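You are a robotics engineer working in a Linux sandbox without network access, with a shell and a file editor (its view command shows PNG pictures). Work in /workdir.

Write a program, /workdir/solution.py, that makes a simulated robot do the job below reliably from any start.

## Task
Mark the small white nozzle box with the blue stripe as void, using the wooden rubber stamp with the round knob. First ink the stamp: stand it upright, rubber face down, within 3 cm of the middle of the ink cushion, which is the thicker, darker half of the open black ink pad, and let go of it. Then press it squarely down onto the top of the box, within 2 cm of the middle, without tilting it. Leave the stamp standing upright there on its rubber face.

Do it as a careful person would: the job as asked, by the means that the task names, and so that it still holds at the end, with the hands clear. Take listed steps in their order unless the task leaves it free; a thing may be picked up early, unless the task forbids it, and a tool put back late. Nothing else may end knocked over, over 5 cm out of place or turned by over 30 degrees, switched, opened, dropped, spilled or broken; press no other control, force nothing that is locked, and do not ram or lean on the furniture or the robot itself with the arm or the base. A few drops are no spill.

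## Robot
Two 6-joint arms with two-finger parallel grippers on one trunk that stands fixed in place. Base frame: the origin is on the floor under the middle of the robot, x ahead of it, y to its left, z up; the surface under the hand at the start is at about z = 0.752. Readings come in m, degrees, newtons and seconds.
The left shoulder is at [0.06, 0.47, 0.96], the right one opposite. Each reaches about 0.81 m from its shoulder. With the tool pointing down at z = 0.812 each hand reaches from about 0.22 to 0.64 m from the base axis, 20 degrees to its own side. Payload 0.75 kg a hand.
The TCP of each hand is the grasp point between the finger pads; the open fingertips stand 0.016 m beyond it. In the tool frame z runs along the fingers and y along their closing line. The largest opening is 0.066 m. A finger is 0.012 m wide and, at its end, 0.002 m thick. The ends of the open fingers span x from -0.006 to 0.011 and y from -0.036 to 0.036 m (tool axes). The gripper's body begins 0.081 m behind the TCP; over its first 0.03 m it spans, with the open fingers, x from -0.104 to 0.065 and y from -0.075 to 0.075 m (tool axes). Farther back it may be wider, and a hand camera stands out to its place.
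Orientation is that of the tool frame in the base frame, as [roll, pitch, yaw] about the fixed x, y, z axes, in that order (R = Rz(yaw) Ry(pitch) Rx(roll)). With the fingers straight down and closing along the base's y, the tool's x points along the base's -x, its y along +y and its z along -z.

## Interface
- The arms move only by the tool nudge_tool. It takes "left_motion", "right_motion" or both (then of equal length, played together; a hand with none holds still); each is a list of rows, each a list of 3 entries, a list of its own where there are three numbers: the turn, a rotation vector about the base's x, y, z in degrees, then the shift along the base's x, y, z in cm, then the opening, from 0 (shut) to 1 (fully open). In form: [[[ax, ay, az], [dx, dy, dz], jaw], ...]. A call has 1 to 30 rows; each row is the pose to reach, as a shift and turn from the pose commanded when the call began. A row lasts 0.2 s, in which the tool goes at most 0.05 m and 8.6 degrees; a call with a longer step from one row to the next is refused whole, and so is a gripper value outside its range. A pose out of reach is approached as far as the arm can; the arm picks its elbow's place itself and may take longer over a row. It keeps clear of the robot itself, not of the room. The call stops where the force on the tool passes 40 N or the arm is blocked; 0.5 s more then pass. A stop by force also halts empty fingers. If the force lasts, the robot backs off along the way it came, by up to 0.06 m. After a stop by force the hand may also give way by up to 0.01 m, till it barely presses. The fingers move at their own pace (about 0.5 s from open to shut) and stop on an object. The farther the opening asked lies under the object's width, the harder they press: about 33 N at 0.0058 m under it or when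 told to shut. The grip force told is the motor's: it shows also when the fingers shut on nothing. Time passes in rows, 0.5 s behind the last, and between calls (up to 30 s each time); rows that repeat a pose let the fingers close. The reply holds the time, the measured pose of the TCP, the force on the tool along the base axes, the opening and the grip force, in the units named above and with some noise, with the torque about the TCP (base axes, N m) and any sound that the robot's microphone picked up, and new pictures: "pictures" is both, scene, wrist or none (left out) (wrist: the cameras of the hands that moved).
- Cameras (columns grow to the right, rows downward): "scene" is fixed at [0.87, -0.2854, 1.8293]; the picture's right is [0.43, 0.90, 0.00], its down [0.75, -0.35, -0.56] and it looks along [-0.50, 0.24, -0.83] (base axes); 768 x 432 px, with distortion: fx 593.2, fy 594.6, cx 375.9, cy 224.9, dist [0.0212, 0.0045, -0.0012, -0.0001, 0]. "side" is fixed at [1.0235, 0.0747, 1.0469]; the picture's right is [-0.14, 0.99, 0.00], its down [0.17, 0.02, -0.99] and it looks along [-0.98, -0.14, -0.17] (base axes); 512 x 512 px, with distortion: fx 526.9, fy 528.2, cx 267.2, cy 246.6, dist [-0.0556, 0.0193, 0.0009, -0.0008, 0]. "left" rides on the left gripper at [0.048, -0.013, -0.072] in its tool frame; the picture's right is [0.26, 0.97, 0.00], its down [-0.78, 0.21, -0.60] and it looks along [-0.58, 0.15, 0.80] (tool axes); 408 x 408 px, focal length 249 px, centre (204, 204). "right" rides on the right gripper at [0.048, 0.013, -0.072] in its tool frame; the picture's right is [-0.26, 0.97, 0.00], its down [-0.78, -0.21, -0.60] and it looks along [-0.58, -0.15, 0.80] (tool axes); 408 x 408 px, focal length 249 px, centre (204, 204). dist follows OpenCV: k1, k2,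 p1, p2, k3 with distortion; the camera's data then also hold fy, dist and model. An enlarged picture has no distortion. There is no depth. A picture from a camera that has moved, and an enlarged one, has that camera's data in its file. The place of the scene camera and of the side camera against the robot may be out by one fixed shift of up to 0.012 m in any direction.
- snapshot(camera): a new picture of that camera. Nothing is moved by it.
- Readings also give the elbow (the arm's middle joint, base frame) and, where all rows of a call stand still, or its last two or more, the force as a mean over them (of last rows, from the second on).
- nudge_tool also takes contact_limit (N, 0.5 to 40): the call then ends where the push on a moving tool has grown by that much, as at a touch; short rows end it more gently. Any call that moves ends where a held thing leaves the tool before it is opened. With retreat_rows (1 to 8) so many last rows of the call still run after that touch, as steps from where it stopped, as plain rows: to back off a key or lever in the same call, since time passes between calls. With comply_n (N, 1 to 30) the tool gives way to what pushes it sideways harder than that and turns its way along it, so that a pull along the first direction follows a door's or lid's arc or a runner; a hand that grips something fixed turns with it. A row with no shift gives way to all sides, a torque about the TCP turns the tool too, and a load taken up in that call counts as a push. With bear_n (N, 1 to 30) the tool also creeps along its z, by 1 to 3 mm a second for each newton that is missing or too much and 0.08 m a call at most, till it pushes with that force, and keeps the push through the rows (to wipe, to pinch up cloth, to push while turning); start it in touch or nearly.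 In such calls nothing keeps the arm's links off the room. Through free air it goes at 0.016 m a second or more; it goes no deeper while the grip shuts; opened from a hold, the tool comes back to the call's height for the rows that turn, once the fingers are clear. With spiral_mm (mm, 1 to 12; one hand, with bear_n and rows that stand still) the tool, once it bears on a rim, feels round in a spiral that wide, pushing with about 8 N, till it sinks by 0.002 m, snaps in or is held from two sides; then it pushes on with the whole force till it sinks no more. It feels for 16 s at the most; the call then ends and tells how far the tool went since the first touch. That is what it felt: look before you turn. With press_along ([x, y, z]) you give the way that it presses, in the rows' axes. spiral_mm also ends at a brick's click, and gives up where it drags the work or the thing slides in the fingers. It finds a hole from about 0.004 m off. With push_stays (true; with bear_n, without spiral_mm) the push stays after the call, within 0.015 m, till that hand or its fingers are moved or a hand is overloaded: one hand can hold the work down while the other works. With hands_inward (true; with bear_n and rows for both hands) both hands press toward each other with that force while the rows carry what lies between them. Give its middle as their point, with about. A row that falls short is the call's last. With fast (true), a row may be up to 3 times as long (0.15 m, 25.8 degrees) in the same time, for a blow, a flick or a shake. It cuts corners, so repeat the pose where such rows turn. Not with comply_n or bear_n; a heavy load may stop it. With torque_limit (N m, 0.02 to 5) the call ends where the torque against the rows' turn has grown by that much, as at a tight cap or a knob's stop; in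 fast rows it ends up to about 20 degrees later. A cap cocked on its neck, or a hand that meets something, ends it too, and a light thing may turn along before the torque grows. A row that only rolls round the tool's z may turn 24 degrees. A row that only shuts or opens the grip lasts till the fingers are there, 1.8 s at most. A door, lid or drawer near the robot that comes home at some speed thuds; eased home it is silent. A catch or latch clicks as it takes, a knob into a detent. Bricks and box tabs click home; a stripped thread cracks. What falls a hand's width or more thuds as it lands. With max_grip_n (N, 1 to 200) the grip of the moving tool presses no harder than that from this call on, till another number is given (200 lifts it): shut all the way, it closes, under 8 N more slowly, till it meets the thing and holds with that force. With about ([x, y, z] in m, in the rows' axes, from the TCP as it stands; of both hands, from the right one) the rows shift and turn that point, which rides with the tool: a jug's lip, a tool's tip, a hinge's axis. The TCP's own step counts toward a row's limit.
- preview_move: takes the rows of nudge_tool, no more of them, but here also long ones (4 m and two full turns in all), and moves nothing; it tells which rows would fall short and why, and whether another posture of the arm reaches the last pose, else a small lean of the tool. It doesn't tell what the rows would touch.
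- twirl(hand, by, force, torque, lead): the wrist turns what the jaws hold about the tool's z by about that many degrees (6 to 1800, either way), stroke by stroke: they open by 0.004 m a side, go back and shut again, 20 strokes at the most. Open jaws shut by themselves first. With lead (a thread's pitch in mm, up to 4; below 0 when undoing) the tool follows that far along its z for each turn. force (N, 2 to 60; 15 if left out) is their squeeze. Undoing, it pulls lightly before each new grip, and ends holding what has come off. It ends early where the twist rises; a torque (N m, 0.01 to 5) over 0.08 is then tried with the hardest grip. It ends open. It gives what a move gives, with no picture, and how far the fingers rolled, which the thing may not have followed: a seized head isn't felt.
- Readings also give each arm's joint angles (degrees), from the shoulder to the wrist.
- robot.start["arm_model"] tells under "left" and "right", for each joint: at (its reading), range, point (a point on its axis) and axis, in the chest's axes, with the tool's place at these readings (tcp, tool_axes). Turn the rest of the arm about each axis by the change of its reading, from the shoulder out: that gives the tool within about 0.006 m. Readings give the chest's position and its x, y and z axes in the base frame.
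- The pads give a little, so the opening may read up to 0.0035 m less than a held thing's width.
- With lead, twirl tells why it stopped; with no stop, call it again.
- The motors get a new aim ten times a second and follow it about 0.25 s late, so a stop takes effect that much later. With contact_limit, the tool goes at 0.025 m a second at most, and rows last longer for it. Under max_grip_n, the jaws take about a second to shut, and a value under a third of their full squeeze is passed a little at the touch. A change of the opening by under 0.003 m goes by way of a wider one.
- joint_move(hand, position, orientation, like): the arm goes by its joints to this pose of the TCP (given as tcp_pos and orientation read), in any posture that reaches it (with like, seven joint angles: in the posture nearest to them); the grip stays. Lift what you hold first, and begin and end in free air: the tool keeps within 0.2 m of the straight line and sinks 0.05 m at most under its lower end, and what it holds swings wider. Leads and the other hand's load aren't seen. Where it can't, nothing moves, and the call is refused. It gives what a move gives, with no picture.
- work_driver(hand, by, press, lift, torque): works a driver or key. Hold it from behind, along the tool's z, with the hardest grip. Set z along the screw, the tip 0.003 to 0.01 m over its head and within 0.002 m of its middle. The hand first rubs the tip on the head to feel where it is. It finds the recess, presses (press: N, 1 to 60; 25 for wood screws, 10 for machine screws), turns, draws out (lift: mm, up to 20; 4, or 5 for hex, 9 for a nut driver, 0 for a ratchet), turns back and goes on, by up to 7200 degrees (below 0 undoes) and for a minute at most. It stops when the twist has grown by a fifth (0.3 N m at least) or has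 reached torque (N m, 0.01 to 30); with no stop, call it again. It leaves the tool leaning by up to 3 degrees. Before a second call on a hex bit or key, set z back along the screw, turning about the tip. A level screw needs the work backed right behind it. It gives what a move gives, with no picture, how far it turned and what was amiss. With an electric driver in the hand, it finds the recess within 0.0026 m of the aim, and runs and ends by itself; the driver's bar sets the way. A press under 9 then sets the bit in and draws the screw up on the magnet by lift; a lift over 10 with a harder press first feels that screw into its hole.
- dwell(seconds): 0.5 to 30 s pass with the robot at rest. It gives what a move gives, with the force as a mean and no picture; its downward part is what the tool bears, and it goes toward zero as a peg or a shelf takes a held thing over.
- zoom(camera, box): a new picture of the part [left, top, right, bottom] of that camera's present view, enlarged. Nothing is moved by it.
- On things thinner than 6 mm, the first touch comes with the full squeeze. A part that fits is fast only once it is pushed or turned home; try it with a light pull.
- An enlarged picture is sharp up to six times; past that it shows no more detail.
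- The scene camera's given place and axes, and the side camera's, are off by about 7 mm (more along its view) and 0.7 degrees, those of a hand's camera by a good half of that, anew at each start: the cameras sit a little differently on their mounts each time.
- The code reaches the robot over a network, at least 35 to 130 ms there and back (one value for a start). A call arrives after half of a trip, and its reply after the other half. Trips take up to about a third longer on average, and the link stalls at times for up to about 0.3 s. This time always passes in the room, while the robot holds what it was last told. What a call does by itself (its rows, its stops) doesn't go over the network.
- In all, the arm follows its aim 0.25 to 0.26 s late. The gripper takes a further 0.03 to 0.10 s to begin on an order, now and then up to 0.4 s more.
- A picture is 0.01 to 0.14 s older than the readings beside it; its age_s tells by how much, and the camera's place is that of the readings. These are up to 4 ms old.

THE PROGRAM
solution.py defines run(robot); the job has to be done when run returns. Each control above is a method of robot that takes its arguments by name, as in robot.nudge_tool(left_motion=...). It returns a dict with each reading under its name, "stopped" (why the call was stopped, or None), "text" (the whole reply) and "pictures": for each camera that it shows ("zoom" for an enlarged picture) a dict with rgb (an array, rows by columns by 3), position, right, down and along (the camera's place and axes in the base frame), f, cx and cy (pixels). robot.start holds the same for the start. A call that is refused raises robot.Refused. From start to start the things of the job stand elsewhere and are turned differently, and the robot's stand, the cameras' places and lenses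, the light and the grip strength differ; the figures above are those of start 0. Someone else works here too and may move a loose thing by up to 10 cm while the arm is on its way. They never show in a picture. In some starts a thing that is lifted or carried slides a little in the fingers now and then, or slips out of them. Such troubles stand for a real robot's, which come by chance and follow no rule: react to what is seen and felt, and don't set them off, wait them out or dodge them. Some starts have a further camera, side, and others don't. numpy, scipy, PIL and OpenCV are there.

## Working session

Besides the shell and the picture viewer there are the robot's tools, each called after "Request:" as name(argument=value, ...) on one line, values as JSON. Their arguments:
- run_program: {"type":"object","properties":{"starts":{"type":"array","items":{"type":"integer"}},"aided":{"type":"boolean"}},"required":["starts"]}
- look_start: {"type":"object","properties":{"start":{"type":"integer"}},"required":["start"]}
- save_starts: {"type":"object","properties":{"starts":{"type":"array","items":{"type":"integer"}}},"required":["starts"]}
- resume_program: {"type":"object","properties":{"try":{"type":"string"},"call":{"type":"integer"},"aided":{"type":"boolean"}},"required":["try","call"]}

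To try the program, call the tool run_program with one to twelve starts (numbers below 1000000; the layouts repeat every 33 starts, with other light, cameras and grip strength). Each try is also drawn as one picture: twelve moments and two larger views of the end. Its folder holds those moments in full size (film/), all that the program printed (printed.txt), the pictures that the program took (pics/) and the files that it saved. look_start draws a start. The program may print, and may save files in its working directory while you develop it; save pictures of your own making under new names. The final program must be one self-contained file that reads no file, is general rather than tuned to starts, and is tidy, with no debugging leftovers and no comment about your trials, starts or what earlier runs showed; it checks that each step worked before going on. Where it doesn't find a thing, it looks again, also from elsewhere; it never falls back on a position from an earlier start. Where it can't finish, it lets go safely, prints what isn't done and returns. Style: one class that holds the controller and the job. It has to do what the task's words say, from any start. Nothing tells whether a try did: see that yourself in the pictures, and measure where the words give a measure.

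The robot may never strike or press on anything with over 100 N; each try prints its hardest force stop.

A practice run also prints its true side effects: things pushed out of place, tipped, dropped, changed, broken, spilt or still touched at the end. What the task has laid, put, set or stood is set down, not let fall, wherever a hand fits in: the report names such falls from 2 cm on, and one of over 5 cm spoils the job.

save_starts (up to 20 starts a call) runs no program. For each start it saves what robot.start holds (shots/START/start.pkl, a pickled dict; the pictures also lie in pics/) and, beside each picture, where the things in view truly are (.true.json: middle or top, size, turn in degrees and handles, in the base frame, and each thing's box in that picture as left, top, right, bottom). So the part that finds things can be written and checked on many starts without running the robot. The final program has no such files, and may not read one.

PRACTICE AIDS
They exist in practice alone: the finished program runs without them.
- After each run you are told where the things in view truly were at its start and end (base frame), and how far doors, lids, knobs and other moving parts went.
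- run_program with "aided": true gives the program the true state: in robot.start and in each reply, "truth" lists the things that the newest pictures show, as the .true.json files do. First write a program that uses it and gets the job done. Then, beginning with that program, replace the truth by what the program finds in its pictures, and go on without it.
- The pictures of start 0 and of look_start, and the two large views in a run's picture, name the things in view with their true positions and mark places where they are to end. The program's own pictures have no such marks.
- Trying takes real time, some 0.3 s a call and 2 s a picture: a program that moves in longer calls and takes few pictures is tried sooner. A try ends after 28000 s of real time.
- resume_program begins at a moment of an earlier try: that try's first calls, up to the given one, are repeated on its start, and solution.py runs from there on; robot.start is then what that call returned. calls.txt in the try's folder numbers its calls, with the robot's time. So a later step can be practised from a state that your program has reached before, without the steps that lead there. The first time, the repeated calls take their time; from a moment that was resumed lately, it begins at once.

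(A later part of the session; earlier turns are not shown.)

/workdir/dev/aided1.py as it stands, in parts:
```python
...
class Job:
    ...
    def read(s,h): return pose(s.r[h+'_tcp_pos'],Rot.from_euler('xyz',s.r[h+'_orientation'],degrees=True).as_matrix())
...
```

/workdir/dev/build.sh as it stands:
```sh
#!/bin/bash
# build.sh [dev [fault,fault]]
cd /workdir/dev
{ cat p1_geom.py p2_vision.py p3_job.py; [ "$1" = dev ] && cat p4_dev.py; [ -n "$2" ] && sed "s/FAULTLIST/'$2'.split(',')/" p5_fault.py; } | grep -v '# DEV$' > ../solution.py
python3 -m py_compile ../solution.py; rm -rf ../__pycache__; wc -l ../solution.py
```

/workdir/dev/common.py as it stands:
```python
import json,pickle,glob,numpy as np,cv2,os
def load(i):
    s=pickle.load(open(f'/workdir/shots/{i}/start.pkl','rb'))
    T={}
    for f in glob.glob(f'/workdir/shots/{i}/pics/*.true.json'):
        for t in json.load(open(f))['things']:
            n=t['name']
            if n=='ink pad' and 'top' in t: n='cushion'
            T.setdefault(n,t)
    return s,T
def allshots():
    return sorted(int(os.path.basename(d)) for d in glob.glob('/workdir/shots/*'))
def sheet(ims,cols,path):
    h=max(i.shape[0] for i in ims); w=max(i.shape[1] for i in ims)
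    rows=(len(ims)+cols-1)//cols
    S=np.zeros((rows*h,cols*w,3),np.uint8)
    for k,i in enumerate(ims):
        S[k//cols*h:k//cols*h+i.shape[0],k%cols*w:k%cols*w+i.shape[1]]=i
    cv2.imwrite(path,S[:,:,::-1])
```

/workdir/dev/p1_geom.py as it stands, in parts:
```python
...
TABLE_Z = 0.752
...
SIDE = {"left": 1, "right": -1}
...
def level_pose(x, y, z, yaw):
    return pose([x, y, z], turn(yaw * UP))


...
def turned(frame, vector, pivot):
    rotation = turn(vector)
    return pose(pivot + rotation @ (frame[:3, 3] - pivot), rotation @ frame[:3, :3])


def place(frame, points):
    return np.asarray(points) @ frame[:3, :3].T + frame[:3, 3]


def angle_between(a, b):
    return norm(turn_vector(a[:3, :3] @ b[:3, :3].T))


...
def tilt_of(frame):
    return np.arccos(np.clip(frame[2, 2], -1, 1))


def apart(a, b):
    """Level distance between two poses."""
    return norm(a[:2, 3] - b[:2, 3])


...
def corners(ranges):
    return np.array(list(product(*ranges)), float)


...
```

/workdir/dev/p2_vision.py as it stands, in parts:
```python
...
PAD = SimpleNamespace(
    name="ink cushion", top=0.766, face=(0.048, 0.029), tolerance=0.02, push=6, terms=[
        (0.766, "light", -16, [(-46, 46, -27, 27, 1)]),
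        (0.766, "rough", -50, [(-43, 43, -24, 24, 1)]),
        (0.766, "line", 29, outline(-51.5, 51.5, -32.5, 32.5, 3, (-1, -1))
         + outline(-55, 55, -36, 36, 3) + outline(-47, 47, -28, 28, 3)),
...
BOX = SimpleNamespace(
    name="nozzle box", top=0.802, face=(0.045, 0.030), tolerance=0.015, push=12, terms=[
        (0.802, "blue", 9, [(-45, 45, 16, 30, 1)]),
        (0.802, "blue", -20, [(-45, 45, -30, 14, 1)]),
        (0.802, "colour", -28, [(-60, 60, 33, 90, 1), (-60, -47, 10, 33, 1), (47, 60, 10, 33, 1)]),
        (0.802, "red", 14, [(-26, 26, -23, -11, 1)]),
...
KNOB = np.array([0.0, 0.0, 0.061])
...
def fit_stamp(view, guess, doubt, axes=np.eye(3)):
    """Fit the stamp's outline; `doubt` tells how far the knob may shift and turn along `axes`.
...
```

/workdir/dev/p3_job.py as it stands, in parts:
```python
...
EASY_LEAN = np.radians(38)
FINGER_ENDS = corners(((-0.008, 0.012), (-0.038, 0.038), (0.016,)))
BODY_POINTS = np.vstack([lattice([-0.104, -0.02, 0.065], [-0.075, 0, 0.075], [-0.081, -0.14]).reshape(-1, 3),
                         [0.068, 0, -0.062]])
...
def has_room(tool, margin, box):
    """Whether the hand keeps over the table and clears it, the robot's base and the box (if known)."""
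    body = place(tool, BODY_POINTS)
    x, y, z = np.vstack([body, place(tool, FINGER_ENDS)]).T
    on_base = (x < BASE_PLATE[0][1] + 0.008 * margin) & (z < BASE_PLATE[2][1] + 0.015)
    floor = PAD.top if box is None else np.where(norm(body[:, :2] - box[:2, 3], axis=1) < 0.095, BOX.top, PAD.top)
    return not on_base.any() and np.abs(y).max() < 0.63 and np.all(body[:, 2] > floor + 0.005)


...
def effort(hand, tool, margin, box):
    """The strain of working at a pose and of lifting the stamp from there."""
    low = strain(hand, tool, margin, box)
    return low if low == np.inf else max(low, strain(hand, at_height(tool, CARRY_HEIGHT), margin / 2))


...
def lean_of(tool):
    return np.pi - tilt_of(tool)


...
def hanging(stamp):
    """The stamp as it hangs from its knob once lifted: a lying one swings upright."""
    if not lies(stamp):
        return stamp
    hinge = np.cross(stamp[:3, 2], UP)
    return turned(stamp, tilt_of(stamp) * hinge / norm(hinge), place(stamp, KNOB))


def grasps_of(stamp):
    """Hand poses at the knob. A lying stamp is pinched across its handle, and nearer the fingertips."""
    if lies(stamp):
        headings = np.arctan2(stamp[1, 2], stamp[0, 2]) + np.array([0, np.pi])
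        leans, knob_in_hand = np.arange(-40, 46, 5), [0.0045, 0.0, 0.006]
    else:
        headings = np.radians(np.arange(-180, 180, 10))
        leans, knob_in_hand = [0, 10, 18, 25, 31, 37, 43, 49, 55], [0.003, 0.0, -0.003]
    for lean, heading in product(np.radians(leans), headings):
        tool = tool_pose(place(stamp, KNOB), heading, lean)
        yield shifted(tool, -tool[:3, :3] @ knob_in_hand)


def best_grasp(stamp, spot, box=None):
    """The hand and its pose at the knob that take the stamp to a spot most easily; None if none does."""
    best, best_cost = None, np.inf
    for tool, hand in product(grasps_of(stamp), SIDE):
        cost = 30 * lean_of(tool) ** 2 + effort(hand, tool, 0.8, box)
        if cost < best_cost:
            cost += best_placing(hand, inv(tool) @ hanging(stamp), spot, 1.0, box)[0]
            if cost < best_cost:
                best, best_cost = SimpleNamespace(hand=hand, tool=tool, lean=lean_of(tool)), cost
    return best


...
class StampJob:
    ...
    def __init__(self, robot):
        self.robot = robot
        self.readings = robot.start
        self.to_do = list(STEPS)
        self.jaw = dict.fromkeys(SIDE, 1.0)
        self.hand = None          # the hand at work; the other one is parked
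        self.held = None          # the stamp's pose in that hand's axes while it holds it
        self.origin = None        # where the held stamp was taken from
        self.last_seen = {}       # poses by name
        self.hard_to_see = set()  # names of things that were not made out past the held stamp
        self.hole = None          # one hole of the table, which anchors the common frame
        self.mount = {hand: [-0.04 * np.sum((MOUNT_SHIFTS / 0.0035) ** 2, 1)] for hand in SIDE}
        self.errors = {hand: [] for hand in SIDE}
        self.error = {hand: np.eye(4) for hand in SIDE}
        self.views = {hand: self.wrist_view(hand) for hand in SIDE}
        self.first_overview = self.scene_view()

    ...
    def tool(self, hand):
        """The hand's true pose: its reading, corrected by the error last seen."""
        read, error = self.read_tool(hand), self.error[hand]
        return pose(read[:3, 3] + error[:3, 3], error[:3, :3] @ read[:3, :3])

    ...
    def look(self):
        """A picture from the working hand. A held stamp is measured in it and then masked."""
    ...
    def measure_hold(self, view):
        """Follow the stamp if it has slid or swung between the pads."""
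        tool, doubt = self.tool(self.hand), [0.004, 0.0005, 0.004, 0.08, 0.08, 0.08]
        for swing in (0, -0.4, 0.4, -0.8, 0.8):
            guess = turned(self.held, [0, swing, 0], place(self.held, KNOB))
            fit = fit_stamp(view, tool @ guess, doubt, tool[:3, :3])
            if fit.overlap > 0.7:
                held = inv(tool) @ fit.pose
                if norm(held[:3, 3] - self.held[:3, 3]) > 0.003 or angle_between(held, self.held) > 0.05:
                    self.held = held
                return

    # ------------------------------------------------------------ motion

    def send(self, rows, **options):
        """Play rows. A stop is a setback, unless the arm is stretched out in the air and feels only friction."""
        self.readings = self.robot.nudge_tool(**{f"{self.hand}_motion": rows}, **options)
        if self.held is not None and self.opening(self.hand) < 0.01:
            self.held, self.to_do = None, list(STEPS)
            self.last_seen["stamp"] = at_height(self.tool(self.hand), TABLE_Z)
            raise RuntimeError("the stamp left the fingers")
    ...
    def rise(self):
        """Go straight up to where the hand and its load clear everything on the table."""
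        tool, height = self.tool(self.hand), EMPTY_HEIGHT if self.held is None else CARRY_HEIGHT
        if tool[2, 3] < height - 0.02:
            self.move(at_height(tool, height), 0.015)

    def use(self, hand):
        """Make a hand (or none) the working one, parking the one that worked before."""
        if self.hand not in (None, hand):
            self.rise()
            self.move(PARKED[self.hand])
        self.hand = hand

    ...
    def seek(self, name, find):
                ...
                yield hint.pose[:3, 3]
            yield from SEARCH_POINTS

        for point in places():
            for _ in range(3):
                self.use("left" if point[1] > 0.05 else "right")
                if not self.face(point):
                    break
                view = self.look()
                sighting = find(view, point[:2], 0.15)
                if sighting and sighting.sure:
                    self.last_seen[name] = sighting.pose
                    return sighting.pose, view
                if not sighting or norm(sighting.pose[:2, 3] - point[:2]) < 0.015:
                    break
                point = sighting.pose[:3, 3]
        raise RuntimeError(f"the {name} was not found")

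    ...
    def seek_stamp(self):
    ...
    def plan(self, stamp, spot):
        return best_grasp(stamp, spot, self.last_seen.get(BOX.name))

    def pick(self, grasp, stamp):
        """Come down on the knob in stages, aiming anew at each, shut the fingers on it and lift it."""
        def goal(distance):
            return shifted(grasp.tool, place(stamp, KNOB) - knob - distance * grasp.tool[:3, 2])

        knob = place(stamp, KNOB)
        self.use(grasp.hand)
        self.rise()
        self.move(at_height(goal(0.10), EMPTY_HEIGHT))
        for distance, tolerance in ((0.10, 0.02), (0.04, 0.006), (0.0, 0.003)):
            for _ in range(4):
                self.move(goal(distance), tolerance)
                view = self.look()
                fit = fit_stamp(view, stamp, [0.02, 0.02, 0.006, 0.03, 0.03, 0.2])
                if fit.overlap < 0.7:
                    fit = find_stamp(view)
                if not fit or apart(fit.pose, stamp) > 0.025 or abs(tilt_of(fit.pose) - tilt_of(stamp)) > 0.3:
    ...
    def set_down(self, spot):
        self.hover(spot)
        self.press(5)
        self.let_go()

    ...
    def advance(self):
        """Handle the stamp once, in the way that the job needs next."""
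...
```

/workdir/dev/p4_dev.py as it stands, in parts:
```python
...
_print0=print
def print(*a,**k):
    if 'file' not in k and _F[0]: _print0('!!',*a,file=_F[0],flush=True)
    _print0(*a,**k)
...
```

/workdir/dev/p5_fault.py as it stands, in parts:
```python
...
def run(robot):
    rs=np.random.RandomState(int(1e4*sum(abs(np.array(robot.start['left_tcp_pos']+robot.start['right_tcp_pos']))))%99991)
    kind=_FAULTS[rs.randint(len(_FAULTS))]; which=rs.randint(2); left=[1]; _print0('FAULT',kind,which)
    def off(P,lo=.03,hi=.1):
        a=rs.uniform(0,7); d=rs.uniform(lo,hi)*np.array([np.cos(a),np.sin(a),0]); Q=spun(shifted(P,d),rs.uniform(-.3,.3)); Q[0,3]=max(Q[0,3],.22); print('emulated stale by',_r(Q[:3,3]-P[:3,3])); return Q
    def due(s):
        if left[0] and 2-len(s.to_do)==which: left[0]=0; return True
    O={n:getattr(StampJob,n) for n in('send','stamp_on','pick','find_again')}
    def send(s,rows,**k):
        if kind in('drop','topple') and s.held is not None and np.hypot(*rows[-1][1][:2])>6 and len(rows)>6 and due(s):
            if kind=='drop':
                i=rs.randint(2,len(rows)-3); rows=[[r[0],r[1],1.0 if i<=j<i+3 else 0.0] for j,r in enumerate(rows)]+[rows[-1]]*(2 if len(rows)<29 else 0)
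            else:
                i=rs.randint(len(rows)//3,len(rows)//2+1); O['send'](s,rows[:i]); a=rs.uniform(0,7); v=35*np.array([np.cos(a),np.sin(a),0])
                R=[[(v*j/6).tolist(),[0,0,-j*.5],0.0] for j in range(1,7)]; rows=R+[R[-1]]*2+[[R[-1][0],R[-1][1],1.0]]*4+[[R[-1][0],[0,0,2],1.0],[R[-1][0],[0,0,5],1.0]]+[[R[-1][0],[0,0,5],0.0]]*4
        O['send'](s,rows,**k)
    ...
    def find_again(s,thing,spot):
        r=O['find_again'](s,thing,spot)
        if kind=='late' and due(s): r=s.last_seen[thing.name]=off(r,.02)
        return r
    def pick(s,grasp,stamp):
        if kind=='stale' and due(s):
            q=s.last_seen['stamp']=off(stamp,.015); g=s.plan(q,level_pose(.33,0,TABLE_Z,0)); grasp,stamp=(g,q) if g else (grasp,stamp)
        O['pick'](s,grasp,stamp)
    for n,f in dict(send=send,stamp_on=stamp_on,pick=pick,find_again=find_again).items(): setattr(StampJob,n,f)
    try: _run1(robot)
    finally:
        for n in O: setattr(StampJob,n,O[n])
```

```bash
cd /workdir/dev; cat > t_hold2.py <<'E'
from common import *
from p2_vision import *
import glob,sys
for f in sorted(sum([glob.glob(f'../runs/{r}_*/views.pkl') for r in sys.argv[1:]],[])):
    V=pickle.load(open(f,'rb'))
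    for k,v in enumerate(V):
        if v.held is None or v.cam=='scene': continue
        t=v.T.get('rubber stamp',{}); R=[]
        for sw in sorted(np.arange(-1,1.01,.2),key=abs):
            if any(r[0]>.87 for r in R): break
            g=turned(v.held,[0,sw,0],place(v.held,KNOB))
            ft=fit_stamp(v,v.tool@g,[0.004,0.0005,0.004,0.08,0.08,0.08],v.tool[:3,:3])
            R.append((ft.overlap-.02*abs(sw),ft.shown,np.degrees(tilt_of(ft.pose))))
        b=max(R)
        if len(R)>1: print(f[8:-10],k,'true',t.get('tilt'),'first %.2f/%.2f/%.0f'%R[0],'best %.2f/%.2f/%.0f'%b,len(R),flush=True)
E
(OMP_NUM_THREADS=1 python3 t_hold2.py 020 014 018 011 > o1.txt & OMP_NUM_THREADS=1 python3 t_hold2.py 017 019 010 009 > o2.txt; wait); cat o1.txt o2.txt
```

```text
011_start117 13 true None first 0.83/0.79/1 best 0.83/0.79/1 11
011_start117 14 true None first 0.83/0.79/2 best 0.83/0.79/2 11
011_start117 15 true None first 0.84/0.80/1 best 0.84/0.80/1 11
011_start117 16 true None first 0.84/0.79/1 best 0.84/0.79/1 11
011_start117 17 true None first 0.84/0.79/3 best 0.84/0.79/3 11
011_start117 26 true None first 0.82/0.77/6 best 0.82/0.77/6 11
011_start117 28 true None first 0.82/0.79/0 best 0.82/0.79/0 11
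011_start117 29 true None first 0.82/0.79/0 best 0.82/0.79/0 11
011_start117 30 true None first 0.86/0.78/0 best 0.86/0.78/0 11
011_start139 9 true None first 0.72/0.91/3 best 0.72/0.91/3 11
011_start144 21 true None first 0.81/0.87/1 best 0.81/0.87/1 11
011_start144 25 true None first 0.85/0.85/4 best 0.85/0.85/4 11
011_start144 27 true None first 0.82/0.84/3 best 0.82/0.84/3 11
011_start144 28 true None first 0.82/0.85/1 best 0.82/0.85/1 11
011_start144 29 true None first 0.82/0.85/1 best 0.82/0.85/1 11
011_start144 35 true None first 0.84/0.81/2 best 0.84/0.81/2 11
014_start0 19 true 73 first 0.87/0.68/77 best 0.87/0.68/77 11
014_start0 21 true 43 first 0.79/0.88/64 best 0.90/0.92/47 5
014_start0 22 true 13 first 0.63/0.97/56 best 0.89/0.90/17 9
014_start0 23 true 4 first 0.78/0.95/18 best 0.87/0.90/6 5
014_start0 24 true 4 first 0.84/0.93/12 best 0.88/0.86/5 9
014_start0 25 true 4 first 0.86/0.92/9 best 0.87/0.88/2 11
014_start0 26 true 5 first 0.87/0.92/7 best 0.87/0.89/1 3
014_start0 28 true 5 first 0.87/0.91/7 best 0.87/0.88/1 11
018_start297012 21 true None first 0.78/0.88/1 best 0.78/0.88/1 11
018_start990018 24 true None first 0.84/0.93/2 best 0.85/0.92/8 11
020_start231 30 true 42 first 0.57/0.83/14 best 0.78/0.62/43 11
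020_start231 31 true 15 first 0.76/0.68/7 best 0.80/0.63/15 11
020_start231 32 true 11 first 0.81/0.65/5 best 0.82/0.62/12 11
020_start231 33 true 6 first 0.81/0.65/1 best 0.81/0.65/1 11
020_start231 34 true 5 first 0.81/0.64/1 best 0.81/0.64/1 11
020_start245 22 true 31 first 0.81/0.69/2 best 0.89/0.67/30 5
020_start245 23 true 32 first 0.82/0.67/2 best 0.89/0.66/30 5
020_start245 24 true 31 first 0.82/0.67/1 best 0.89/0.66/30 5
020_start245 25 true 30 first 0.82/0.67/1 best 0.89/0.66/28 5
020_start245 26 true 32 first 0.79/0.67/1 best 0.87/0.68/34 11
009_start103 9 true None first 0.80/0.85/4 best 0.80/0.85/4 11
010_start106 9 true None first 0.84/0.92/1 best 0.84/0.92/1 11
010_start111 21 true None first 0.83/0.88/1 best 0.83/0.88/1 11
010_start111 26 true None first 0.84/0.88/4 best 0.84/0.88/4 11
010_start111 35 true None first 0.83/0.82/4 best 0.83/0.82/4 11
010_start111 37 true None first 0.86/0.81/1 best 0.86/0.81/1 11
010_start111 38 true None first 0.86/0.82/2 best 0.86/0.82/2 11
010_start111 39 true None first 0.84/0.82/1 best 0.84/0.82/1 11
017_start141 34 true 22 first 0.80/0.69/12 best 0.84/0.60/21 11
017_start143 27 true 50 first 0.43/0.89/12 best 0.81/0.62/48 11
017_start143 28 true 53 first 0.44/0.89/16 best 0.80/0.62/51 11
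017_start143 29 true 14 first 0.81/0.68/3 best 0.84/0.62/10 11
017_start143 30 true 12 first 0.82/0.65/3 best 0.84/0.61/9 11
017_start143 31 true 9 first 0.83/0.62/2 best 0.83/0.62/2 11
017_start143 32 true 8 first 0.84/0.62/3 best 0.84/0.62/3 11
017_start145 19 true 49 first 0.76/0.83/29 best 0.88/0.75/43 6
017_start145 20 true 46 first 0.72/0.68/13 best 0.85/0.48/44 11
017_start145 21 true 47 first 0.76/0.54/21 best 0.85/0.47/43 11
017_start145 22 true 49 first 0.77/0.44/26 best 0.84/0.44/41 11
017_start145 23 true 49 first 0.78/0.43/30 best 0.82/0.43/45 11
017_start145 24 true 50 first 0.78/0.45/32 best 0.83/0.46/42 11
017_start145 25 true 51 first 0.81/0.48/38 best 0.82/0.49/45 11
017_start145 26 true 52 first 0.80/0.50/43 best 0.81/0.33/59 11
017_start145 27 true 52 first 0.82/0.55/48 best 0.83/0.51/52 11
019_start208 11 true 5 first 0.84/0.90/3 best 0.84/0.90/3 11
019_start208 17 true 0 first 0.87/0.90/1 best 0.87/0.90/1 11
019_start215 10 true 0 first 0.84/0.91/1 best 0.84/0.91/1 11
```

```bash
cd /workdir; python3 - <<'E'
p='dev/p3_job.py'; s=open(p).read()
def rep(a,b):
    global s
    assert s.count(a)==1,(a,s.count(a)); s=s.replace(a,b)
i=s.index("        for swing in (0, -0.4, 0.4, -0.8, 0.8):"); j=s.index("    # ------------------------------------------------------------ motion")
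s=s[:i]+'''        best, best_score = self.held, 0.7
        for swing in sorted(np.linspace(-1, 1, 11), key=abs):
            guess = turned(self.held, [0, swing, 0], place(self.held, KNOB))
            fit = fit_stamp(view, tool @ guess, doubt, tool[:3, :3])
            score = fit.overlap - 0.03 * np.sqrt(abs(swing))
            if score > best_score:
                best, best_score = inv(tool) @ fit.pose, score
            if best_score > 0.86:
                break
        if norm(best[:3, 3] - self.held[:3, 3]) > 0.003 or angle_between(best, self.held) > 0.05:
            self.held = best

'''+s[j:]
rep('''def best_grasp(stamp, spot, box=None):
    """The hand and its pose at the knob that take the stamp to a spot most easily; None if none does."""
    best, best_cost = None, np.inf
    for tool, hand in product(grasps_of(stamp), SIDE):
        cost = 30 * lean_of(tool) ** 2 + effort(hand, tool, 0.8, box)
''','''def best_grasp(stamp, spot, box=None, failed=()):
    """The hand and its pose at the knob that take the stamp to a spot most easily; None if none does.

    Poses like those that failed before count as harder.
    """
    best, best_cost = None, np.inf
    for tool, hand in product(grasps_of(stamp), SIDE):
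        cost = 30 * lean_of(tool) ** 2 + effort(hand, tool, 0.8, box)
        cost += 20 * sum(apart(tool, other) < 0.02 and angle_between(tool, other) < 0.3 for other in failed)
''')
rep('''self.last_seen.get(BOX.name))

    def pick''','''self.last_seen.get(BOX.name), self.failed_grasps)

    def pick''')
rep('''        knob = place(stamp, KNOB)
        self.use(grasp.hand)
''','''        knob = place(stamp, KNOB)
        self.failed_grasps.append(grasp.tool)
        self.use(grasp.hand)
''')
rep('''        self.look()
        self.rise()

    def swing''','''        self.look()
        self.rise()
        self.failed_grasps.pop()

    def swing''')
rep('''        self.hole = None   ''','''        self.failed_grasps = []   # hand poses; a grasp stays listed unless it lifts the stamp
        self.hole = None   ''')
rep('''FINGER_ENDS = corners(((-0.008, 0.012), (-0.038, 0.038), (0.016,)))
''','''FINGER_POINTS = np.vstack([corners(((-0.008, 0.012), (-0.038, 0.038), (0.016,))),
                           corners(((-0.020, 0.022), (-0.055, 0.055), (-0.05,)))])
''')
rep("place(tool, FINGER_ENDS)","place(tool, FINGER_POINTS)")
open(p,'w').write(s)
E
cd dev; cat t_plan3.py | head -30; OMP_NUM_THREADS=1 python3 t_plan3.py
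```

```text
from common import *
from p3_job import *
from multiprocessing import Pool
def job(i):
    s,T=load(i)
    if not all(n in T for n in('rubber stamp','cushion','nozzle box')): return
    P=lambda t,z: level_pose(*(t.get('top') or t['centre'])[:2],z,np.radians(t['yaw']))
    S,C,B=P(T['rubber stamp'],TABLE_Z),P(T['cushion'],PAD.top),P(T['nozzle box'],BOX.top); o=[]
    for u,v in((S,C),(C,B)):
        g=best_grasp(u,v,B)
        if not g: o.append('None'); continue
        held=inv(g.tool)@u; t2=spun(v,best_placing(g.hand,held,v,0,B)[1])@inv(held)
        o.append(f"{g.hand[0]}{np.degrees(g.lean):.0f} "+'/'.join(f"{norm(wrist_of(g.hand,at_height(t,CARRY_HEIGHT))[0])*1e3:.0f}" for t in(g.tool,t2)))
    return f"{i}: "+', '.join(o)
if __name__=='__main__':
    with Pool(2) as Q: print(' | '.join(map(str,Q.map(job,range(20),1))))
0: l10 428/546, r18 542/397 | 1: r0 490/478, r0 479/414 | 2: r10 509/542, r10 542/330 | 3: r37 558/508, r0 533/362 | 4: r43 583/495, r25 553/394 | 5: l0 350/537, r10 523/443 | 6: r25 547/448, r0 474/396 | 7: l43 559/535, r25 529/452 | 8: l10 328/511, r18 548/496 | 9: r25 563/472, r0 484/420 | 10: r31 562/301, r0 401/286 | 11: l10 531/546, r10 544/397 | 12: l10 496/530, r43 564/503 | 13: l25 345/570, r0 530/295 | 14: r10 550/354, r0 385/455 | 15: l31 525/565, r0 481/337 | 16: l37 479/556, r25 563/440 | 17: r37 555/473, r0 415/424 | 18: r43 542/579, r49 562/521 | 19: r10 517/476, r0 508/295
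```

```bash
cd /workdir/dev; cat > t_map.py <<'E'
from common import *
from p3_job import *
from multiprocessing import Pool
xs=[.19,.21,.25,.5,.55,.6,.63,.66,.69]; ys=[.4,.3,.2,.1,.05,0,-.1,-.2,-.3,-.4,-.5]
def job(a):
    x,y=a; M=level_pose(.36,0,TABLE_Z,0); B=level_pose(.42,-.25,BOX.top,0); o=[]
    for u,v in((level_pose(x,y,TABLE_Z,0),M),(level_pose(x,y,PAD.top,0),B)):
        g=best_grasp(u,v,None); o.append('--' if not g else f"{g.hand[0]}{np.degrees(g.lean):.0f}")
    return '/'.join(o)
if __name__=='__main__':
    with Pool(2) as Q: R=Q.map(job,[(x,y) for y in ys for x in xs],1)
    print('     ',*[f'{x:8}' for x in xs])
    for i,y in enumerate(ys): print(f'{y:5}',*[f'{r:>8}' for r in R[i*len(xs):(i+1)*len(xs)]])
    for n in('rubber stamp','cushion','nozzle box'):
        P=np.array([(load(i)[1][n].get('top') or load(i)[1][n]['centre'])[:2] for i in range(20) if n in load(i)[1]]); print(n,P.min(0),P.max(0),np.round(np.sort(norm(P,axis=1))[[0,1,-3,-2,-1]],3))
E
OMP_NUM_THREADS=1 python3 t_map.py
```

```text
          0.19     0.21     0.25      0.5     0.55      0.6     0.63     0.66     0.69
  0.4    --/--    --/--   l10/--   l10/--   l10/--   l18/--   l18/--   l25/--   l31/--
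  0.3    --/--   l10/--   l10/--   l10/--   l10/--   l18/--   l18/--   l25/--   l31/--
  0.2    --/--   l10/--  l10/r49   l10/--   l18/--   l25/--   l31/--   l37/--   l43/--
  0.1    --/--  l10/r25  l18/r18  l18/r49   l25/--   l31/--   l37/--   l43/--   l55/--
 0.05   --/r18  l10/r10  l18/r10  l25/r37  l31/r49   l37/--   l43/--    --/--    --/--
    0   --/r18   l10/r0   l10/r0  l31/r31  l37/r37  l49/r49    --/--    --/--    --/--
 -0.1   --/r18   r10/r0   r18/r0  r18/r18  r25/r25  r31/r31  r37/r37  r43/r43  r55/r55
 -0.2   --/r18   r10/r0   r10/r0  r10/r10  r18/r18  r25/r25  r31/r25  r37/r37  r43/r37
 -0.3    --/--   r10/r0   r10/r0   r10/r0  r10/r10  r18/r18  r18/r25  r25/r25  r31/r31
 -0.4    --/--    --/--   r10/r0   r10/r0   r10/r0  r18/r10  r18/r18  r25/r25  r31/r31
 -0.5    --/--    --/--   r10/r0   r10/r0   r10/r0  r18/r10  r18/r18  r25/r25  r31/r31
rubber stamp [ 0.214 -0.063] [0.576 0.283] [0.217 0.282 0.519 0.537 0.577]
cushion [ 0.283 -0.24 ] [0.615 0.099] [0.284 0.32  0.503 0.535 0.616]
nozzle box [ 0.21  -0.418] [ 0.53  -0.122] [0.343 0.383 0.602 0.607 0.613]
```

```bash
cd /workdir; python3 - <<'E'
p='dev/p3_job.py'; s=open(p).read()
def rep(a,b):
    global s
    assert s.count(a)==1,(a,s.count(a)); s=s.replace(a,b)
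rep("def best_grasp(stamp, spot, box=None, failed=()):","def best_grasp(stamp, spot, margin, box, failed):")
rep("effort(hand, tool, 0.8, box)\n        cost += 20","effort(hand, tool, 0.8 * margin, box)\n        cost += 20")
rep("hanging(stamp), spot, 1.0, box)[0]","hanging(stamp), spot, margin, box)[0]")
rep("43, 49, 55]","43, 49, 55, 61]")
open(p,'w').write(s)
E
cd dev; sed -i 's/best_grasp(u,v,None)/best_grasp(u,v,float(__import__("sys").argv[1]),None,[])/; s/^xs=.*/xs=[.19,.2,.55,.6,.62,.64,.66]; ys=[.3,.2,.1,.05,0.025,0,-.05,-.1,-.3]/; /for n in(/,$d' t_map.py; sed -i 's/best_grasp(u,v,B)/best_grasp(u,v,1,B,[])/' t_plan3.py; OMP_NUM_THREADS=1 python3 t_map.py 1; OMP_NUM_THREADS=1 python3 t_map.py 0.3
```

```text
          0.19      0.2     0.55      0.6     0.62     0.64     0.66
  0.3    --/--   l10/--   l10/--   l18/--   l18/--   l25/--   l25/--
  0.2    --/--   l10/--   l18/--   l25/--   l25/--   l31/--   l37/--
  0.1    --/--  l10/r25   l25/--   l31/--   l37/--   l43/--   l43/--
 0.05   --/r18  l10/r10  l31/r49   l37/--   l43/--   l49/--   l61/--
0.025   --/r18   r10/r0  l37/r43  l43/r55   l49/--   l61/--    --/--
    0   --/r18   l10/r0  l37/r37  l49/r49  l55/r55    --/--    --/--
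-0.05   --/r18   r10/r0  r31/r31  r37/r37  r43/r43  r49/r49  r61/r61
 -0.1   --/r18   r10/r0  r25/r25  r31/r31  r37/r37  r43/r37  r43/r43
 -0.3    --/--   r10/r0  r10/r10  r18/r18  r18/r18  r25/r25  r25/r25
          0.19      0.2     0.55      0.6     0.62     0.64     0.66
  0.3   l10/--   l10/--   l10/--   l18/--   l18/--   l25/--   l25/--
  0.2   l10/--   l10/--   l18/--   l25/--   l25/--   l31/--   l37/--
  0.1  l10/r25  l10/r25  l25/r61   l37/--   l37/--   l37/--   l43/--
 0.05  l10/r10  l10/r10  l31/r43  l37/r61   l43/--   l43/--   l49/--
0.025  r10/r10   r10/r0  l37/r37  l43/r49  l43/r55   l49/--   l61/--
    0  l10/r10   l10/r0  l37/r37  l43/r43  l49/r49  l61/r55    --/--
-0.05  r10/r10   r10/r0  r31/r31  r37/r37  r43/r43  r43/r43  r49/r49
 -0.1  r10/r10   r10/r0  r25/r25  r37/r31  r37/r31  r37/r37  r43/r43
 -0.3  r10/r10   r10/r0  r10/r10  r18/r18  r18/r18  r25/r25  r25/r25
```

```bash
cd /workdir; python3 - <<'E'
p='dev/p3_job.py'; s=open(p).read()
def rep(a,b):
    global s
    assert s.count(a)==1,(a,s.count(a)); s=s.replace(a,b)
rep('''        return best_grasp(stamp, spot, self.last_seen.get(BOX.name), self.failed_grasps)
''','''        """The best grasp for a transfer, close to the arm's limits only if there is no other."""
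        known = self.last_seen.get(BOX.name), self.failed_grasps
        return best_grasp(stamp, spot, 1.0, *known) or best_grasp(stamp, spot, 0.3, *known)
''')
open(p,'w').write(s)
p='dev/p5_fault.py'; s=open(p).read()
rep("for n in('send','stamp_on','pick','find_again')}","for n in('send','stamp_on','pick','find_again','advance')}")
rep("    for n,f in dict(send=send,",'''    def advance(s):
        if kind in('far','near') and left[0]:
            left[0]=0; spot=level_pose(*((.635,0.) if kind=='far' else (.2,.06*rs.choice([-1,1]))),TABLE_Z,0); st,_=s.seek_stamp(); g=s.plan(st,spot); s.pick(g,st); s.set_down(spot); _print0('relocated',g.hand,g.lean)
        O['advance'](s)
    for n,f in dict(advance=advance,send=send,''')
open(p,'w').write(s)
E
dev/build.sh dev far,far,near
```

```text
1233 ../solution.py
```

Request:
run_program(starts=[264,265,270,275,278], aided=true)

```text
start 264: the program ran to its end; ended at 358 s after 121 calls; force stops 0; side effects: none; picture: runs/021_start264/film.png
truly, at the start (base frame, m): rubber stamp middle [0.39, 0.2, 0.791], turned -90.0 degrees; ink pad top [0.377, 0.015, 0.766], turned 117.0 degrees; nozzle box middle [0.391, -0.207, 0.777], turned -44.0 degrees; ink pad middle [0.345, -0.001, 0.76], turned 117.0 degrees; probe switch middle [0.44, 0.308, 0.789], turned to -0.0 degrees (shut 0.0, open 60.0); laser height probe middle [0.495, 0.308, 0.767], turned 0.0 degrees; pendant stop button middle [0.56, 0.371, 0.836], slid to 0.0 (shut 0.0, open 0.006); pendant enabling button middle [0.505, 0.395, 0.796], slid to -0.0 (shut 0.0, open 0.003)
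truly, at the end (base frame, m): rubber stamp middle [0.389, -0.205, 0.841], turned -55.0 degrees; ink pad top [0.378, 0.016, 0.766], turned 117.0 degrees; nozzle box middle [0.391, -0.207, 0.777], turned -44.0 degrees; GAS key middle [0.453, 0.529, 0.812], slid to -0.0 (shut 0.0, open 0.002); CLEAR key middle [0.436, 0.551, 0.812], slid to -0.0 (shut 0.0, open 0.002); HOLD key middle [0.471, 0.506, 0.812], slid to -0.0 (shut 0.0, open 0.002); RUN key middle [0.488, 0.484, 0.812], slid to -0.0 (shut 0.0, open 0.002); probe switch middle [0.44, 0.308, 0.789], turned to -0.0 degrees (shut 0.0, open 60.0); DEL key middle [0.476, 0.547, 0.812], slid to -0.0 (shut 0.0, open 0.002); HOME key middle [0.459, 0.569, 0.812], slid to -0.0 (shut 0.0, open 0.002); REC key middle [0.494, 0.524, 0.812], slid to -0.0 (shut 0.0, open 0.002); pendant enabling button middle [0.505, 0.395, 0.796], slid to -0.0 (shut 0.0, open 0.003); SPEED key middle [0.511, 0.502, 0.812], slid to -0.0 (shut 0.0, open 0.002); pendant stop button middle [0.56, 0.371, 0.836], slid to 0.0 (shut 0.0, open 0.006); Y plus key middle [0.499, 0.565, 0.812], slid to -0.0 (shut 0.0, open 0.002); Z plus key middle [0.481, 0.587, 0.812], slid to -0.0 (shut 0.0, open 0.002)
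truly, parts that move: probe switch turns from 0 (shut) to 60 (open) degrees: -0 at the start, -0 to -0 on the way, -0 at the end; pendant stop button slides from 0 (shut) to 6 (open) mm: 0 at the start, 0 to 0 on the way, 0 at the end; pendant enabling button slides from 0 (shut) to 3 (open) mm: -0 at the start, -0 to -0 on the way, -0 at the end; GAS key slides from 0 (shut) to 2 (open) mm: -0 at the start, -0 to -0 on the way, -0 at the end; CLEAR key slides from 0 (shut) to 2 (open) mm: -0 at the start, -0 to -0 on the way, -0 at the end; HOLD key slides from 0 (shut) to 2 (open) mm: -0 at the start, -0 to -0 on the way, -0 at the end; RUN key slides from 0 (shut) to 2 (open) mm: -0 at the start, -0 to -0 on the way, -0 at the end; DEL key slides from 0 (shut) to 2 (open) mm: -0 at the start, -0 to -0 on the way, -0 at the end
FAULT far 1
relocated left 0.959931088596881
calls 121 views 42 cpu 143

start 265: the program ran to its end; ended at 316 s after 130 calls; force stops 0; side effects: none; picture: runs/021_start265/film.png
truly, at the start (base frame, m): rubber stamp middle [0.214, -0.033, 0.791], turned -90.0 degrees; ink pad top [0.425, -0.206, 0.766], turned -3.0 degrees; nozzle box middle [0.417, -0.338, 0.777], turned -162.0 degrees; probe switch middle [0.363, 0.17, 0.789], turned to -0.0 degrees (shut 0.0, open 60.0); ink pad middle [0.427, -0.17, 0.76], turned -3.0 degrees; laser height probe middle [0.418, 0.17, 0.767], turned 0.0 degrees; clear spatter guard middle [0.667, -0.45, 0.787], turned -90.0 degrees
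truly, at the end (base frame, m): rubber stamp middle [0.417, -0.337, 0.841], turned 20.0 degrees; ink pad top [0.424, -0.209, 0.766], turned -1.0 degrees; nozzle box middle [0.417, -0.338, 0.777], turned -162.0 degrees; CLEAR key middle [0.436, 0.501, 0.812], slid to -0.0 (shut 0.0, open 0.002); GAS key middle [0.453, 0.479, 0.812], slid to -0.0 (shut 0.0, open 0.002); HOLD key middle [0.471, 0.456, 0.812], slid to -0.0 (shut 0.0, open 0.002); HOME key middle [0.459, 0.519, 0.812], slid to -0.0 (shut 0.0, open 0.002); RUN key middle [0.488, 0.434, 0.812], slid to -0.0 (shut 0.0, open 0.002); DEL key middle [0.476, 0.497, 0.812], slid to -0.0 (shut 0.0, open 0.002); REC key middle [0.494, 0.474, 0.812], slid to -0.0 (shut 0.0, open 0.002); SPEED key middle [0.511, 0.452, 0.812], slid to -0.0 (shut 0.0, open 0.002); Z plus key middle [0.481, 0.537, 0.812], slid to -0.0 (shut 0.0, open 0.002); Y plus key middle [0.499, 0.515, 0.812], slid to -0.0 (shut 0.0, open 0.002); X plus key middle [0.517, 0.492, 0.812], slid to -0.0 (shut 0.0, open 0.002); pendant enabling button middle [0.505, 0.345, 0.796], slid to -0.0 (shut 0.0, open 0.003); RESET key middle [0.534, 0.47, 0.812], slid to -0.0 (shut 0.0, open 0.002)
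truly, parts that move: probe switch turns from 0 (shut) to 60 (open) degrees: -0 at the start, -0 to -0 on the way, -0 at the end; CLEAR key slides from 0 (shut) to 2 (open) mm: -0 at the start, -0 to -0 on the way, -0 at the end; GAS key slides from 0 (shut) to 2 (open) mm: -0 at the start, -0 to -0 on the way, -0 at the end; HOLD key slides from 0 (shut) to 2 (open) mm: -0 at the start, -0 to -0 on the way, -0 at the end; HOME key slides from 0 (shut) to 2 (open) mm: -0 at the start, -0 to -0 on the way, -0 at the end; RUN key slides from 0 (shut) to 2 (open) mm: -0 at the start, -0 to -0 on the way, -0 at the end; DEL key slides from 0 (shut) to 2 (open) mm: -0 at the start, -0 to -0 on the way, -0 at the end; REC key slides from 0 (shut) to 2 (open) mm: -0 at the start, -0 to -0 on the way, -0 at the end
FAULT far 1
relocated right 0.9599310885968806
calls 130 views 44 cpu 90

start 270: the program ran to its end; ended at 287 s after 106 calls; force stops 0; side effects: none; picture: runs/021_start270/film.png
truly, at the start (base frame, m): rubber stamp middle [0.515, -0.063, 0.791], turned -90.0 degrees; ink pad top [0.305, -0.098, 0.766], turned 178.0 degrees; nozzle box middle [0.402, -0.353, 0.777], turned -14.0 degrees; CLEAR key middle [0.486, 0.501, 0.812], slid to -0.0 (shut 0.0, open 0.002); HOME key middle [0.509, 0.519, 0.812], slid to -0.0 (shut 0.0, open 0.002); Z plus key middle [0.531, 0.537, 0.812], slid to -0.0 (shut 0.0, open 0.002); GAS key middle [0.503, 0.479, 0.812], slid to -0.0 (shut 0.0, open 0.002); Z minus key middle [0.554, 0.555, 0.812], slid to -0.0 (shut 0.0, open 0.002); DEL key middle [0.526, 0.497, 0.812], slid to -0.0 (shut 0.0, open 0.002); Y plus key middle [0.549, 0.515, 0.812], slid to -0.0 (shut 0.0, open 0.002); Y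 minus key middle [0.572, 0.532, 0.812], slid to -0.0 (shut 0.0, open 0.002); HOLD key middle [0.521, 0.456, 0.812], slid to -0.0 (shut 0.0, open 0.002); REC key middle [0.544, 0.474, 0.812], slid to -0.0 (shut 0.0, open 0.002); X plus key middle [0.567, 0.492, 0.812], slid to -0.0 (shut 0.0, open 0.002); X minus key middle [0.589, 0.51, 0.812], slid to -0.0 (shut 0.0, open 0.002); RUN key middle [0.538, 0.434, 0.812], slid to -0.0 (shut 0.0, open 0.002)
truly, at the end (base frame, m): rubber stamp middle [0.401, -0.353, 0.841], turned -16.0 degrees; ink pad top [0.305, -0.102, 0.766], turned 177.0 degrees; nozzle box middle [0.402, -0.353, 0.777], turned -14.0 degrees; CLEAR key middle [0.486, 0.501, 0.812], slid to -0.0 (shut 0.0, open 0.002); GAS key middle [0.503, 0.479, 0.812], slid to -0.0 (shut 0.0, open 0.002); HOLD key middle [0.521, 0.456, 0.812], slid to -0.0 (shut 0.0, open 0.002); HOME key middle [0.509, 0.519, 0.812], slid to -0.0 (shut 0.0, open 0.002); DEL key middle [0.526, 0.497, 0.812], slid to -0.0 (shut 0.0, open 0.002); RUN key middle [0.538, 0.434, 0.812], slid to -0.0 (shut 0.0, open 0.002); REC key middle [0.544, 0.474, 0.812], slid to -0.0 (shut 0.0, open 0.002); Z plus key middle [0.531, 0.537, 0.812], slid to -0.0 (shut 0.0, open 0.002); SPEED key middle [0.561, 0.452, 0.812], slid to -0.0 (shut 0.0, open 0.002); Y plus key middle [0.549, 0.515, 0.812], slid to -0.0 (shut 0.0, open 0.002); X plus key middle [0.567, 0.492, 0.812], slid to -0.0 (shut 0.0, open 0.002); pendant enabling button middle [0.555, 0.345, 0.796], slid to -0.0 (shut 0.0, open 0.003); Z minus key middle [0.554, 0.555, 0.812], slid to -0.0 (shut 0.0, open 0.002)
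truly, parts that move: CLEAR key slides from 0 (shut) to 2 (open) mm: -0 at the start, -0 to -0 on the way, -0 at the end; HOME key slides from 0 (shut) to 2 (open) mm: -0 at the start, -0 to -0 on the way, -0 at the end; Z plus key slides from 0 (shut) to 2 (open) mm: -0 at the start, -0 to -0 on the way, -0 at the end; GAS key slides from 0 (shut) to 2 (open) mm: -0 at the start, -0 to -0 on the way, -0 at the end; Z minus key slides from 0 (shut) to 2 (open) mm: -0 at the start, -0 to -0 on the way, -0 at the end; DEL key slides from 0 (shut) to 2 (open) mm: -0 at the start, -0 to -0 on the way, -0 at the end; Y plus key slides from 0 (shut) to 2 (open) mm: -0 at the start, -0 to -0 on the way, -0 at the end; Y minus key slides from 0 (shut) to 2 (open) mm: -0 at the start, -0 to -0 on the way, -0 at the end
FAULT far 1
relocated right 0.959931088596881
calls 106 views 38 cpu 81

start 275: the program ran to its end; ended at 673 s after 318 calls; force stops 0; side effects: none; picture: runs/021_start275/film.png
truly, at the start (base frame, m): rubber stamp middle [0.435, 0.083, 0.791], turned -90.0 degrees; ink pad top [0.353, -0.001, 0.766], turned 112.0 degrees; nozzle box middle [0.358, -0.207, 0.777], turned 114.0 degrees; ink pad middle [0.319, -0.014, 0.76], turned 112.0 degrees; probe switch middle [0.443, 0.27, 0.789], turned to -0.0 degrees (shut 0.0, open 60.0); clear spatter guard middle [0.717, -0.35, 0.787], turned -90.0 degrees; laser height probe middle [0.499, 0.27, 0.767], turned 0.0 degrees
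truly, at the end (base frame, m): rubber stamp middle [0.356, -0.211, 0.841], turned -65.0 degrees; ink pad top [0.353, 0.0, 0.766], turned 112.0 degrees; nozzle box middle [0.358, -0.207, 0.777], turned 114.0 degrees; ink pad middle [0.319, -0.014, 0.76], turned 112.0 degrees; probe switch middle [0.443, 0.27, 0.789], turned to -0.0 degrees (shut 0.0, open 60.0); GAS key middle [0.503, 0.579, 0.812], slid to -0.0 (shut 0.0, open 0.002); HOLD key middle [0.521, 0.556, 0.812], slid to -0.0 (shut 0.0, open 0.002); CLEAR key middle [0.486, 0.601, 0.812], slid to -0.0 (shut 0.0, open 0.002); RUN key middle [0.539, 0.534, 0.812], slid to -0.0 (shut 0.0, open 0.002); pendant enabling button middle [0.555, 0.445, 0.796], slid to -0.0 (shut 0.0, open 0.003); laser height probe middle [0.499, 0.27, 0.767], turned 0.0 degrees; DEL key middle [0.526, 0.597, 0.812], slid to -0.0 (shut 0.0, open 0.002); REC key middle [0.544, 0.574, 0.812], slid to -0.0 (shut 0.0, open 0.002); HOME key middle [0.509, 0.619, 0.812], slid to -0.0 (shut 0.0, open 0.002); pendant stop button middle [0.611, 0.421, 0.836], slid to 0.0 (shut 0.0, open 0.006); SPEED key middle [0.561, 0.552, 0.812], slid to -0.0 (shut 0.0, open 0.002)
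truly, parts that move: probe switch turns from 0 (shut) to 60 (open) degrees: -0 at the start, -0 to -0 on the way, -0 at the end; GAS key slides from 0 (shut) to 2 (open) mm: -0 at the start, -0 to -0 on the way, -0 at the end; HOLD key slides from 0 (shut) to 2 (open) mm: -0 at the start, -0 to -0 on the way, -0 at the end; CLEAR key slides from 0 (shut) to 2 (open) mm: -0 at the start, -0 to -0 on the way, -0 at the end; RUN key slides from 0 (shut) to 2 (open) mm: -0 at the start, -0 to -0 on the way, -0 at the end; pendant enabling button slides from 0 (shut) to 3 (open) mm: -0 at the start, -0 to -0 on the way, -0 at the end; DEL key slides from 0 (shut) to 2 (open) mm: -0 at the start, -0 to -0 on the way, -0 at the end; REC key slides from 0 (shut) to 2 (open) mm: -0 at the start, -0 to -0 on the way, -0 at the end
FAULT far 0
relocated left 0.959931088596881
Setback: the ink cushion was not seen past the stamp
Setback: the right hand was stopped in row 22 (right hand): the arm was blocked; the commanded pose is now the measured one
Setback: the hand does not get to the knob
calls 318 views 81 cpu 219

start 278: the program ran to its end; ended at 577 s after 320 calls; force stops 3, the hardest at 40 N; side effects: none; picture: runs/021_start278/film.png
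truly, at the start (base frame, m): rubber stamp middle [0.392, -0.02, 0.791], turned -90.0 degrees; ink pad top [0.283, -0.201, 0.766], turned -117.0 degrees; nozzle box middle [0.475, -0.378, 0.777], turned -112.0 degrees; probe switch middle [0.44, 0.082, 0.789], turned to -0.0 degrees (shut 0.0, open 60.0); ink pad middle [0.315, -0.218, 0.76], turned -117.0 degrees; laser height probe middle [0.495, 0.082, 0.767], turned 0.0 degrees; clear spatter guard middle [0.667, -0.45, 0.787], turned -90.0 degrees
truly, at the end (base frame, m): rubber stamp middle [0.467, -0.369, 0.841], turned 45.0 degrees; ink pad top [0.283, -0.201, 0.766], turned -118.0 degrees; nozzle box middle [0.475, -0.378, 0.777], turned -112.0 degrees; clear spatter guard middle [0.667, -0.45, 0.787], turned -90.0 degrees; CLEAR key middle [0.436, 0.501, 0.812], slid to -0.0 (shut 0.0, open 0.002); GAS key middle [0.453, 0.479, 0.812], slid to -0.0 (shut 0.0, open 0.002); HOLD key middle [0.471, 0.456, 0.812], slid to -0.0 (shut 0.0, open 0.002); HOME key middle [0.459, 0.519, 0.812], slid to -0.0 (shut 0.0, open 0.002); RUN key middle [0.488, 0.434, 0.812], slid to -0.0 (shut 0.0, open 0.002); ink pad middle [0.315, -0.218, 0.76], turned -118.0 degrees; DEL key middle [0.476, 0.497, 0.812], slid to -0.0 (shut 0.0, open 0.002); REC key middle [0.494, 0.474, 0.812], slid to -0.0 (shut 0.0, open 0.002); SPEED key middle [0.511, 0.452, 0.812], slid to -0.0 (shut 0.0, open 0.002); Y plus key middle [0.499, 0.515, 0.812], slid to -0.0 (shut 0.0, open 0.002); X plus key middle [0.517, 0.492, 0.812], slid to -0.0 (shut 0.0, open 0.002); RESET key middle [0.534, 0.47, 0.812], slid to -0.0 (shut 0.0, open 0.002)
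truly, parts that move: probe switch turns from 0 (shut) to 60 (open) degrees: -0 at the start, -0 to -0 on the way, -0 at the end; CLEAR key slides from 0 (shut) to 2 (open) mm: -0 at the start, -0 to -0 on the way, -0 at the end; GAS key slides from 0 (shut) to 2 (open) mm: -0 at the start, -0 to -0 on the way, -0 at the end; HOLD key slides from 0 (shut) to 2 (open) mm: -0 at the start, -0 to -0 on the way, -0 at the end; HOME key slides from 0 (shut) to 2 (open) mm: -0 at the start, -0 to -0 on the way, -0 at the end; RUN key slides from 0 (shut) to 2 (open) mm: -0 at the start, -0 to -0 on the way, -0 at the end; DEL key slides from 0 (shut) to 2 (open) mm: -0 at the start, -0 to -0 on the way, -0 at the end; REC key slides from 0 (shut) to 2 (open) mm: -0 at the start, -0 to -0 on the way, -0 at the end
FAULT far 0
relocated right 0.959931088596881
Setback: the stamp did not come to rest on the ink cushion
calls 320 views 76 cpu 144
```

```bash
cd /workdir; cat > dev/tr.sh <<'E'
#!/bin/bash
# tr.sh RUN from to : compact trace
awk -v a=$2 -v b=$3 'match($0,/^  #[0-9]+/){n=substr($0,4,RLENGTH-3)+0} n>=a&&n<=b' /workdir/runs/$1/trace.txt | grep -v "n1 d\[0,0,0\]\|h0.01" | sed 's/ ([0-9.]*s)$//; s/  */ /g' | cut -c1-135
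E
chmod +x dev/tr.sh; grep -n "^[A-Z!]" runs/021_start275/trace.txt | cut -c1-60 | tr '\n' ';'; echo; grep -B1 "^[A-Z!]" runs/021_start275/trace.txt | grep -o "^  #[0-9]*" | tr -d '\n'
```

```text
7:SEEK_STAMP;18:PICK;38:SET_DOWN;39:HOVER;81:PRESS;86:LET_GO;91:ADVANCE;92:LET_GO;93:SEEK_FLAT ink cushion;106:SEEK_STAMP;113:RELAY;114:FREE_SPOTS;147:PICK;168:STAMP_ON ink cushion;169:FIND_AGAIN ink cushion;242:!! Setback: the ink cushion was not seen past the stamp;243:ADVANCE;244:SET_DOWN;245:HOVER;279:PRESS;284:LET_GO;290:SEEK_FLAT ink cushion;296:SEEK_STAMP;303:RELAY;304:FREE_SPOTS;306:!! Setback: the right hand was stopped in row 22 (right ;307:ADVANCE;308:LET_GO;309:SEEK_FLAT ink cushion;318:SEEK_STAMP;327:RELAY;328:FREE_SPOTS;357:PICK;387:!! Setback: the hand does not get to the knob;388:ADVANCE;389:LET_GO;392:SEEK_FLAT ink cushion;416:SEEK_STAMP;425:RELAY;426:FREE_SPOTS;454:PICK;475:STAMP_ON ink cushion;476:HOVER ink cushion;543:PRESS;558:LET_GO;563:SEEK_STAMP;573:ADVANCE;574:LET_GO;575:SEEK_FLAT nozzle box;591:SEEK_STAMP;600:PICK;671:STAMP_ON nozzle box;672:FIND_AGAIN nozzle box;709:HOVER nozzle box;726:PRESS;731:LET_GO;735:SEEK_STAMP;743:LET_GO;745:!! calls 318 views 81 cpu 219;
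  #3  #17  #38  #62  #114  #120  #162  #200  #216  #284  #313  #318
```

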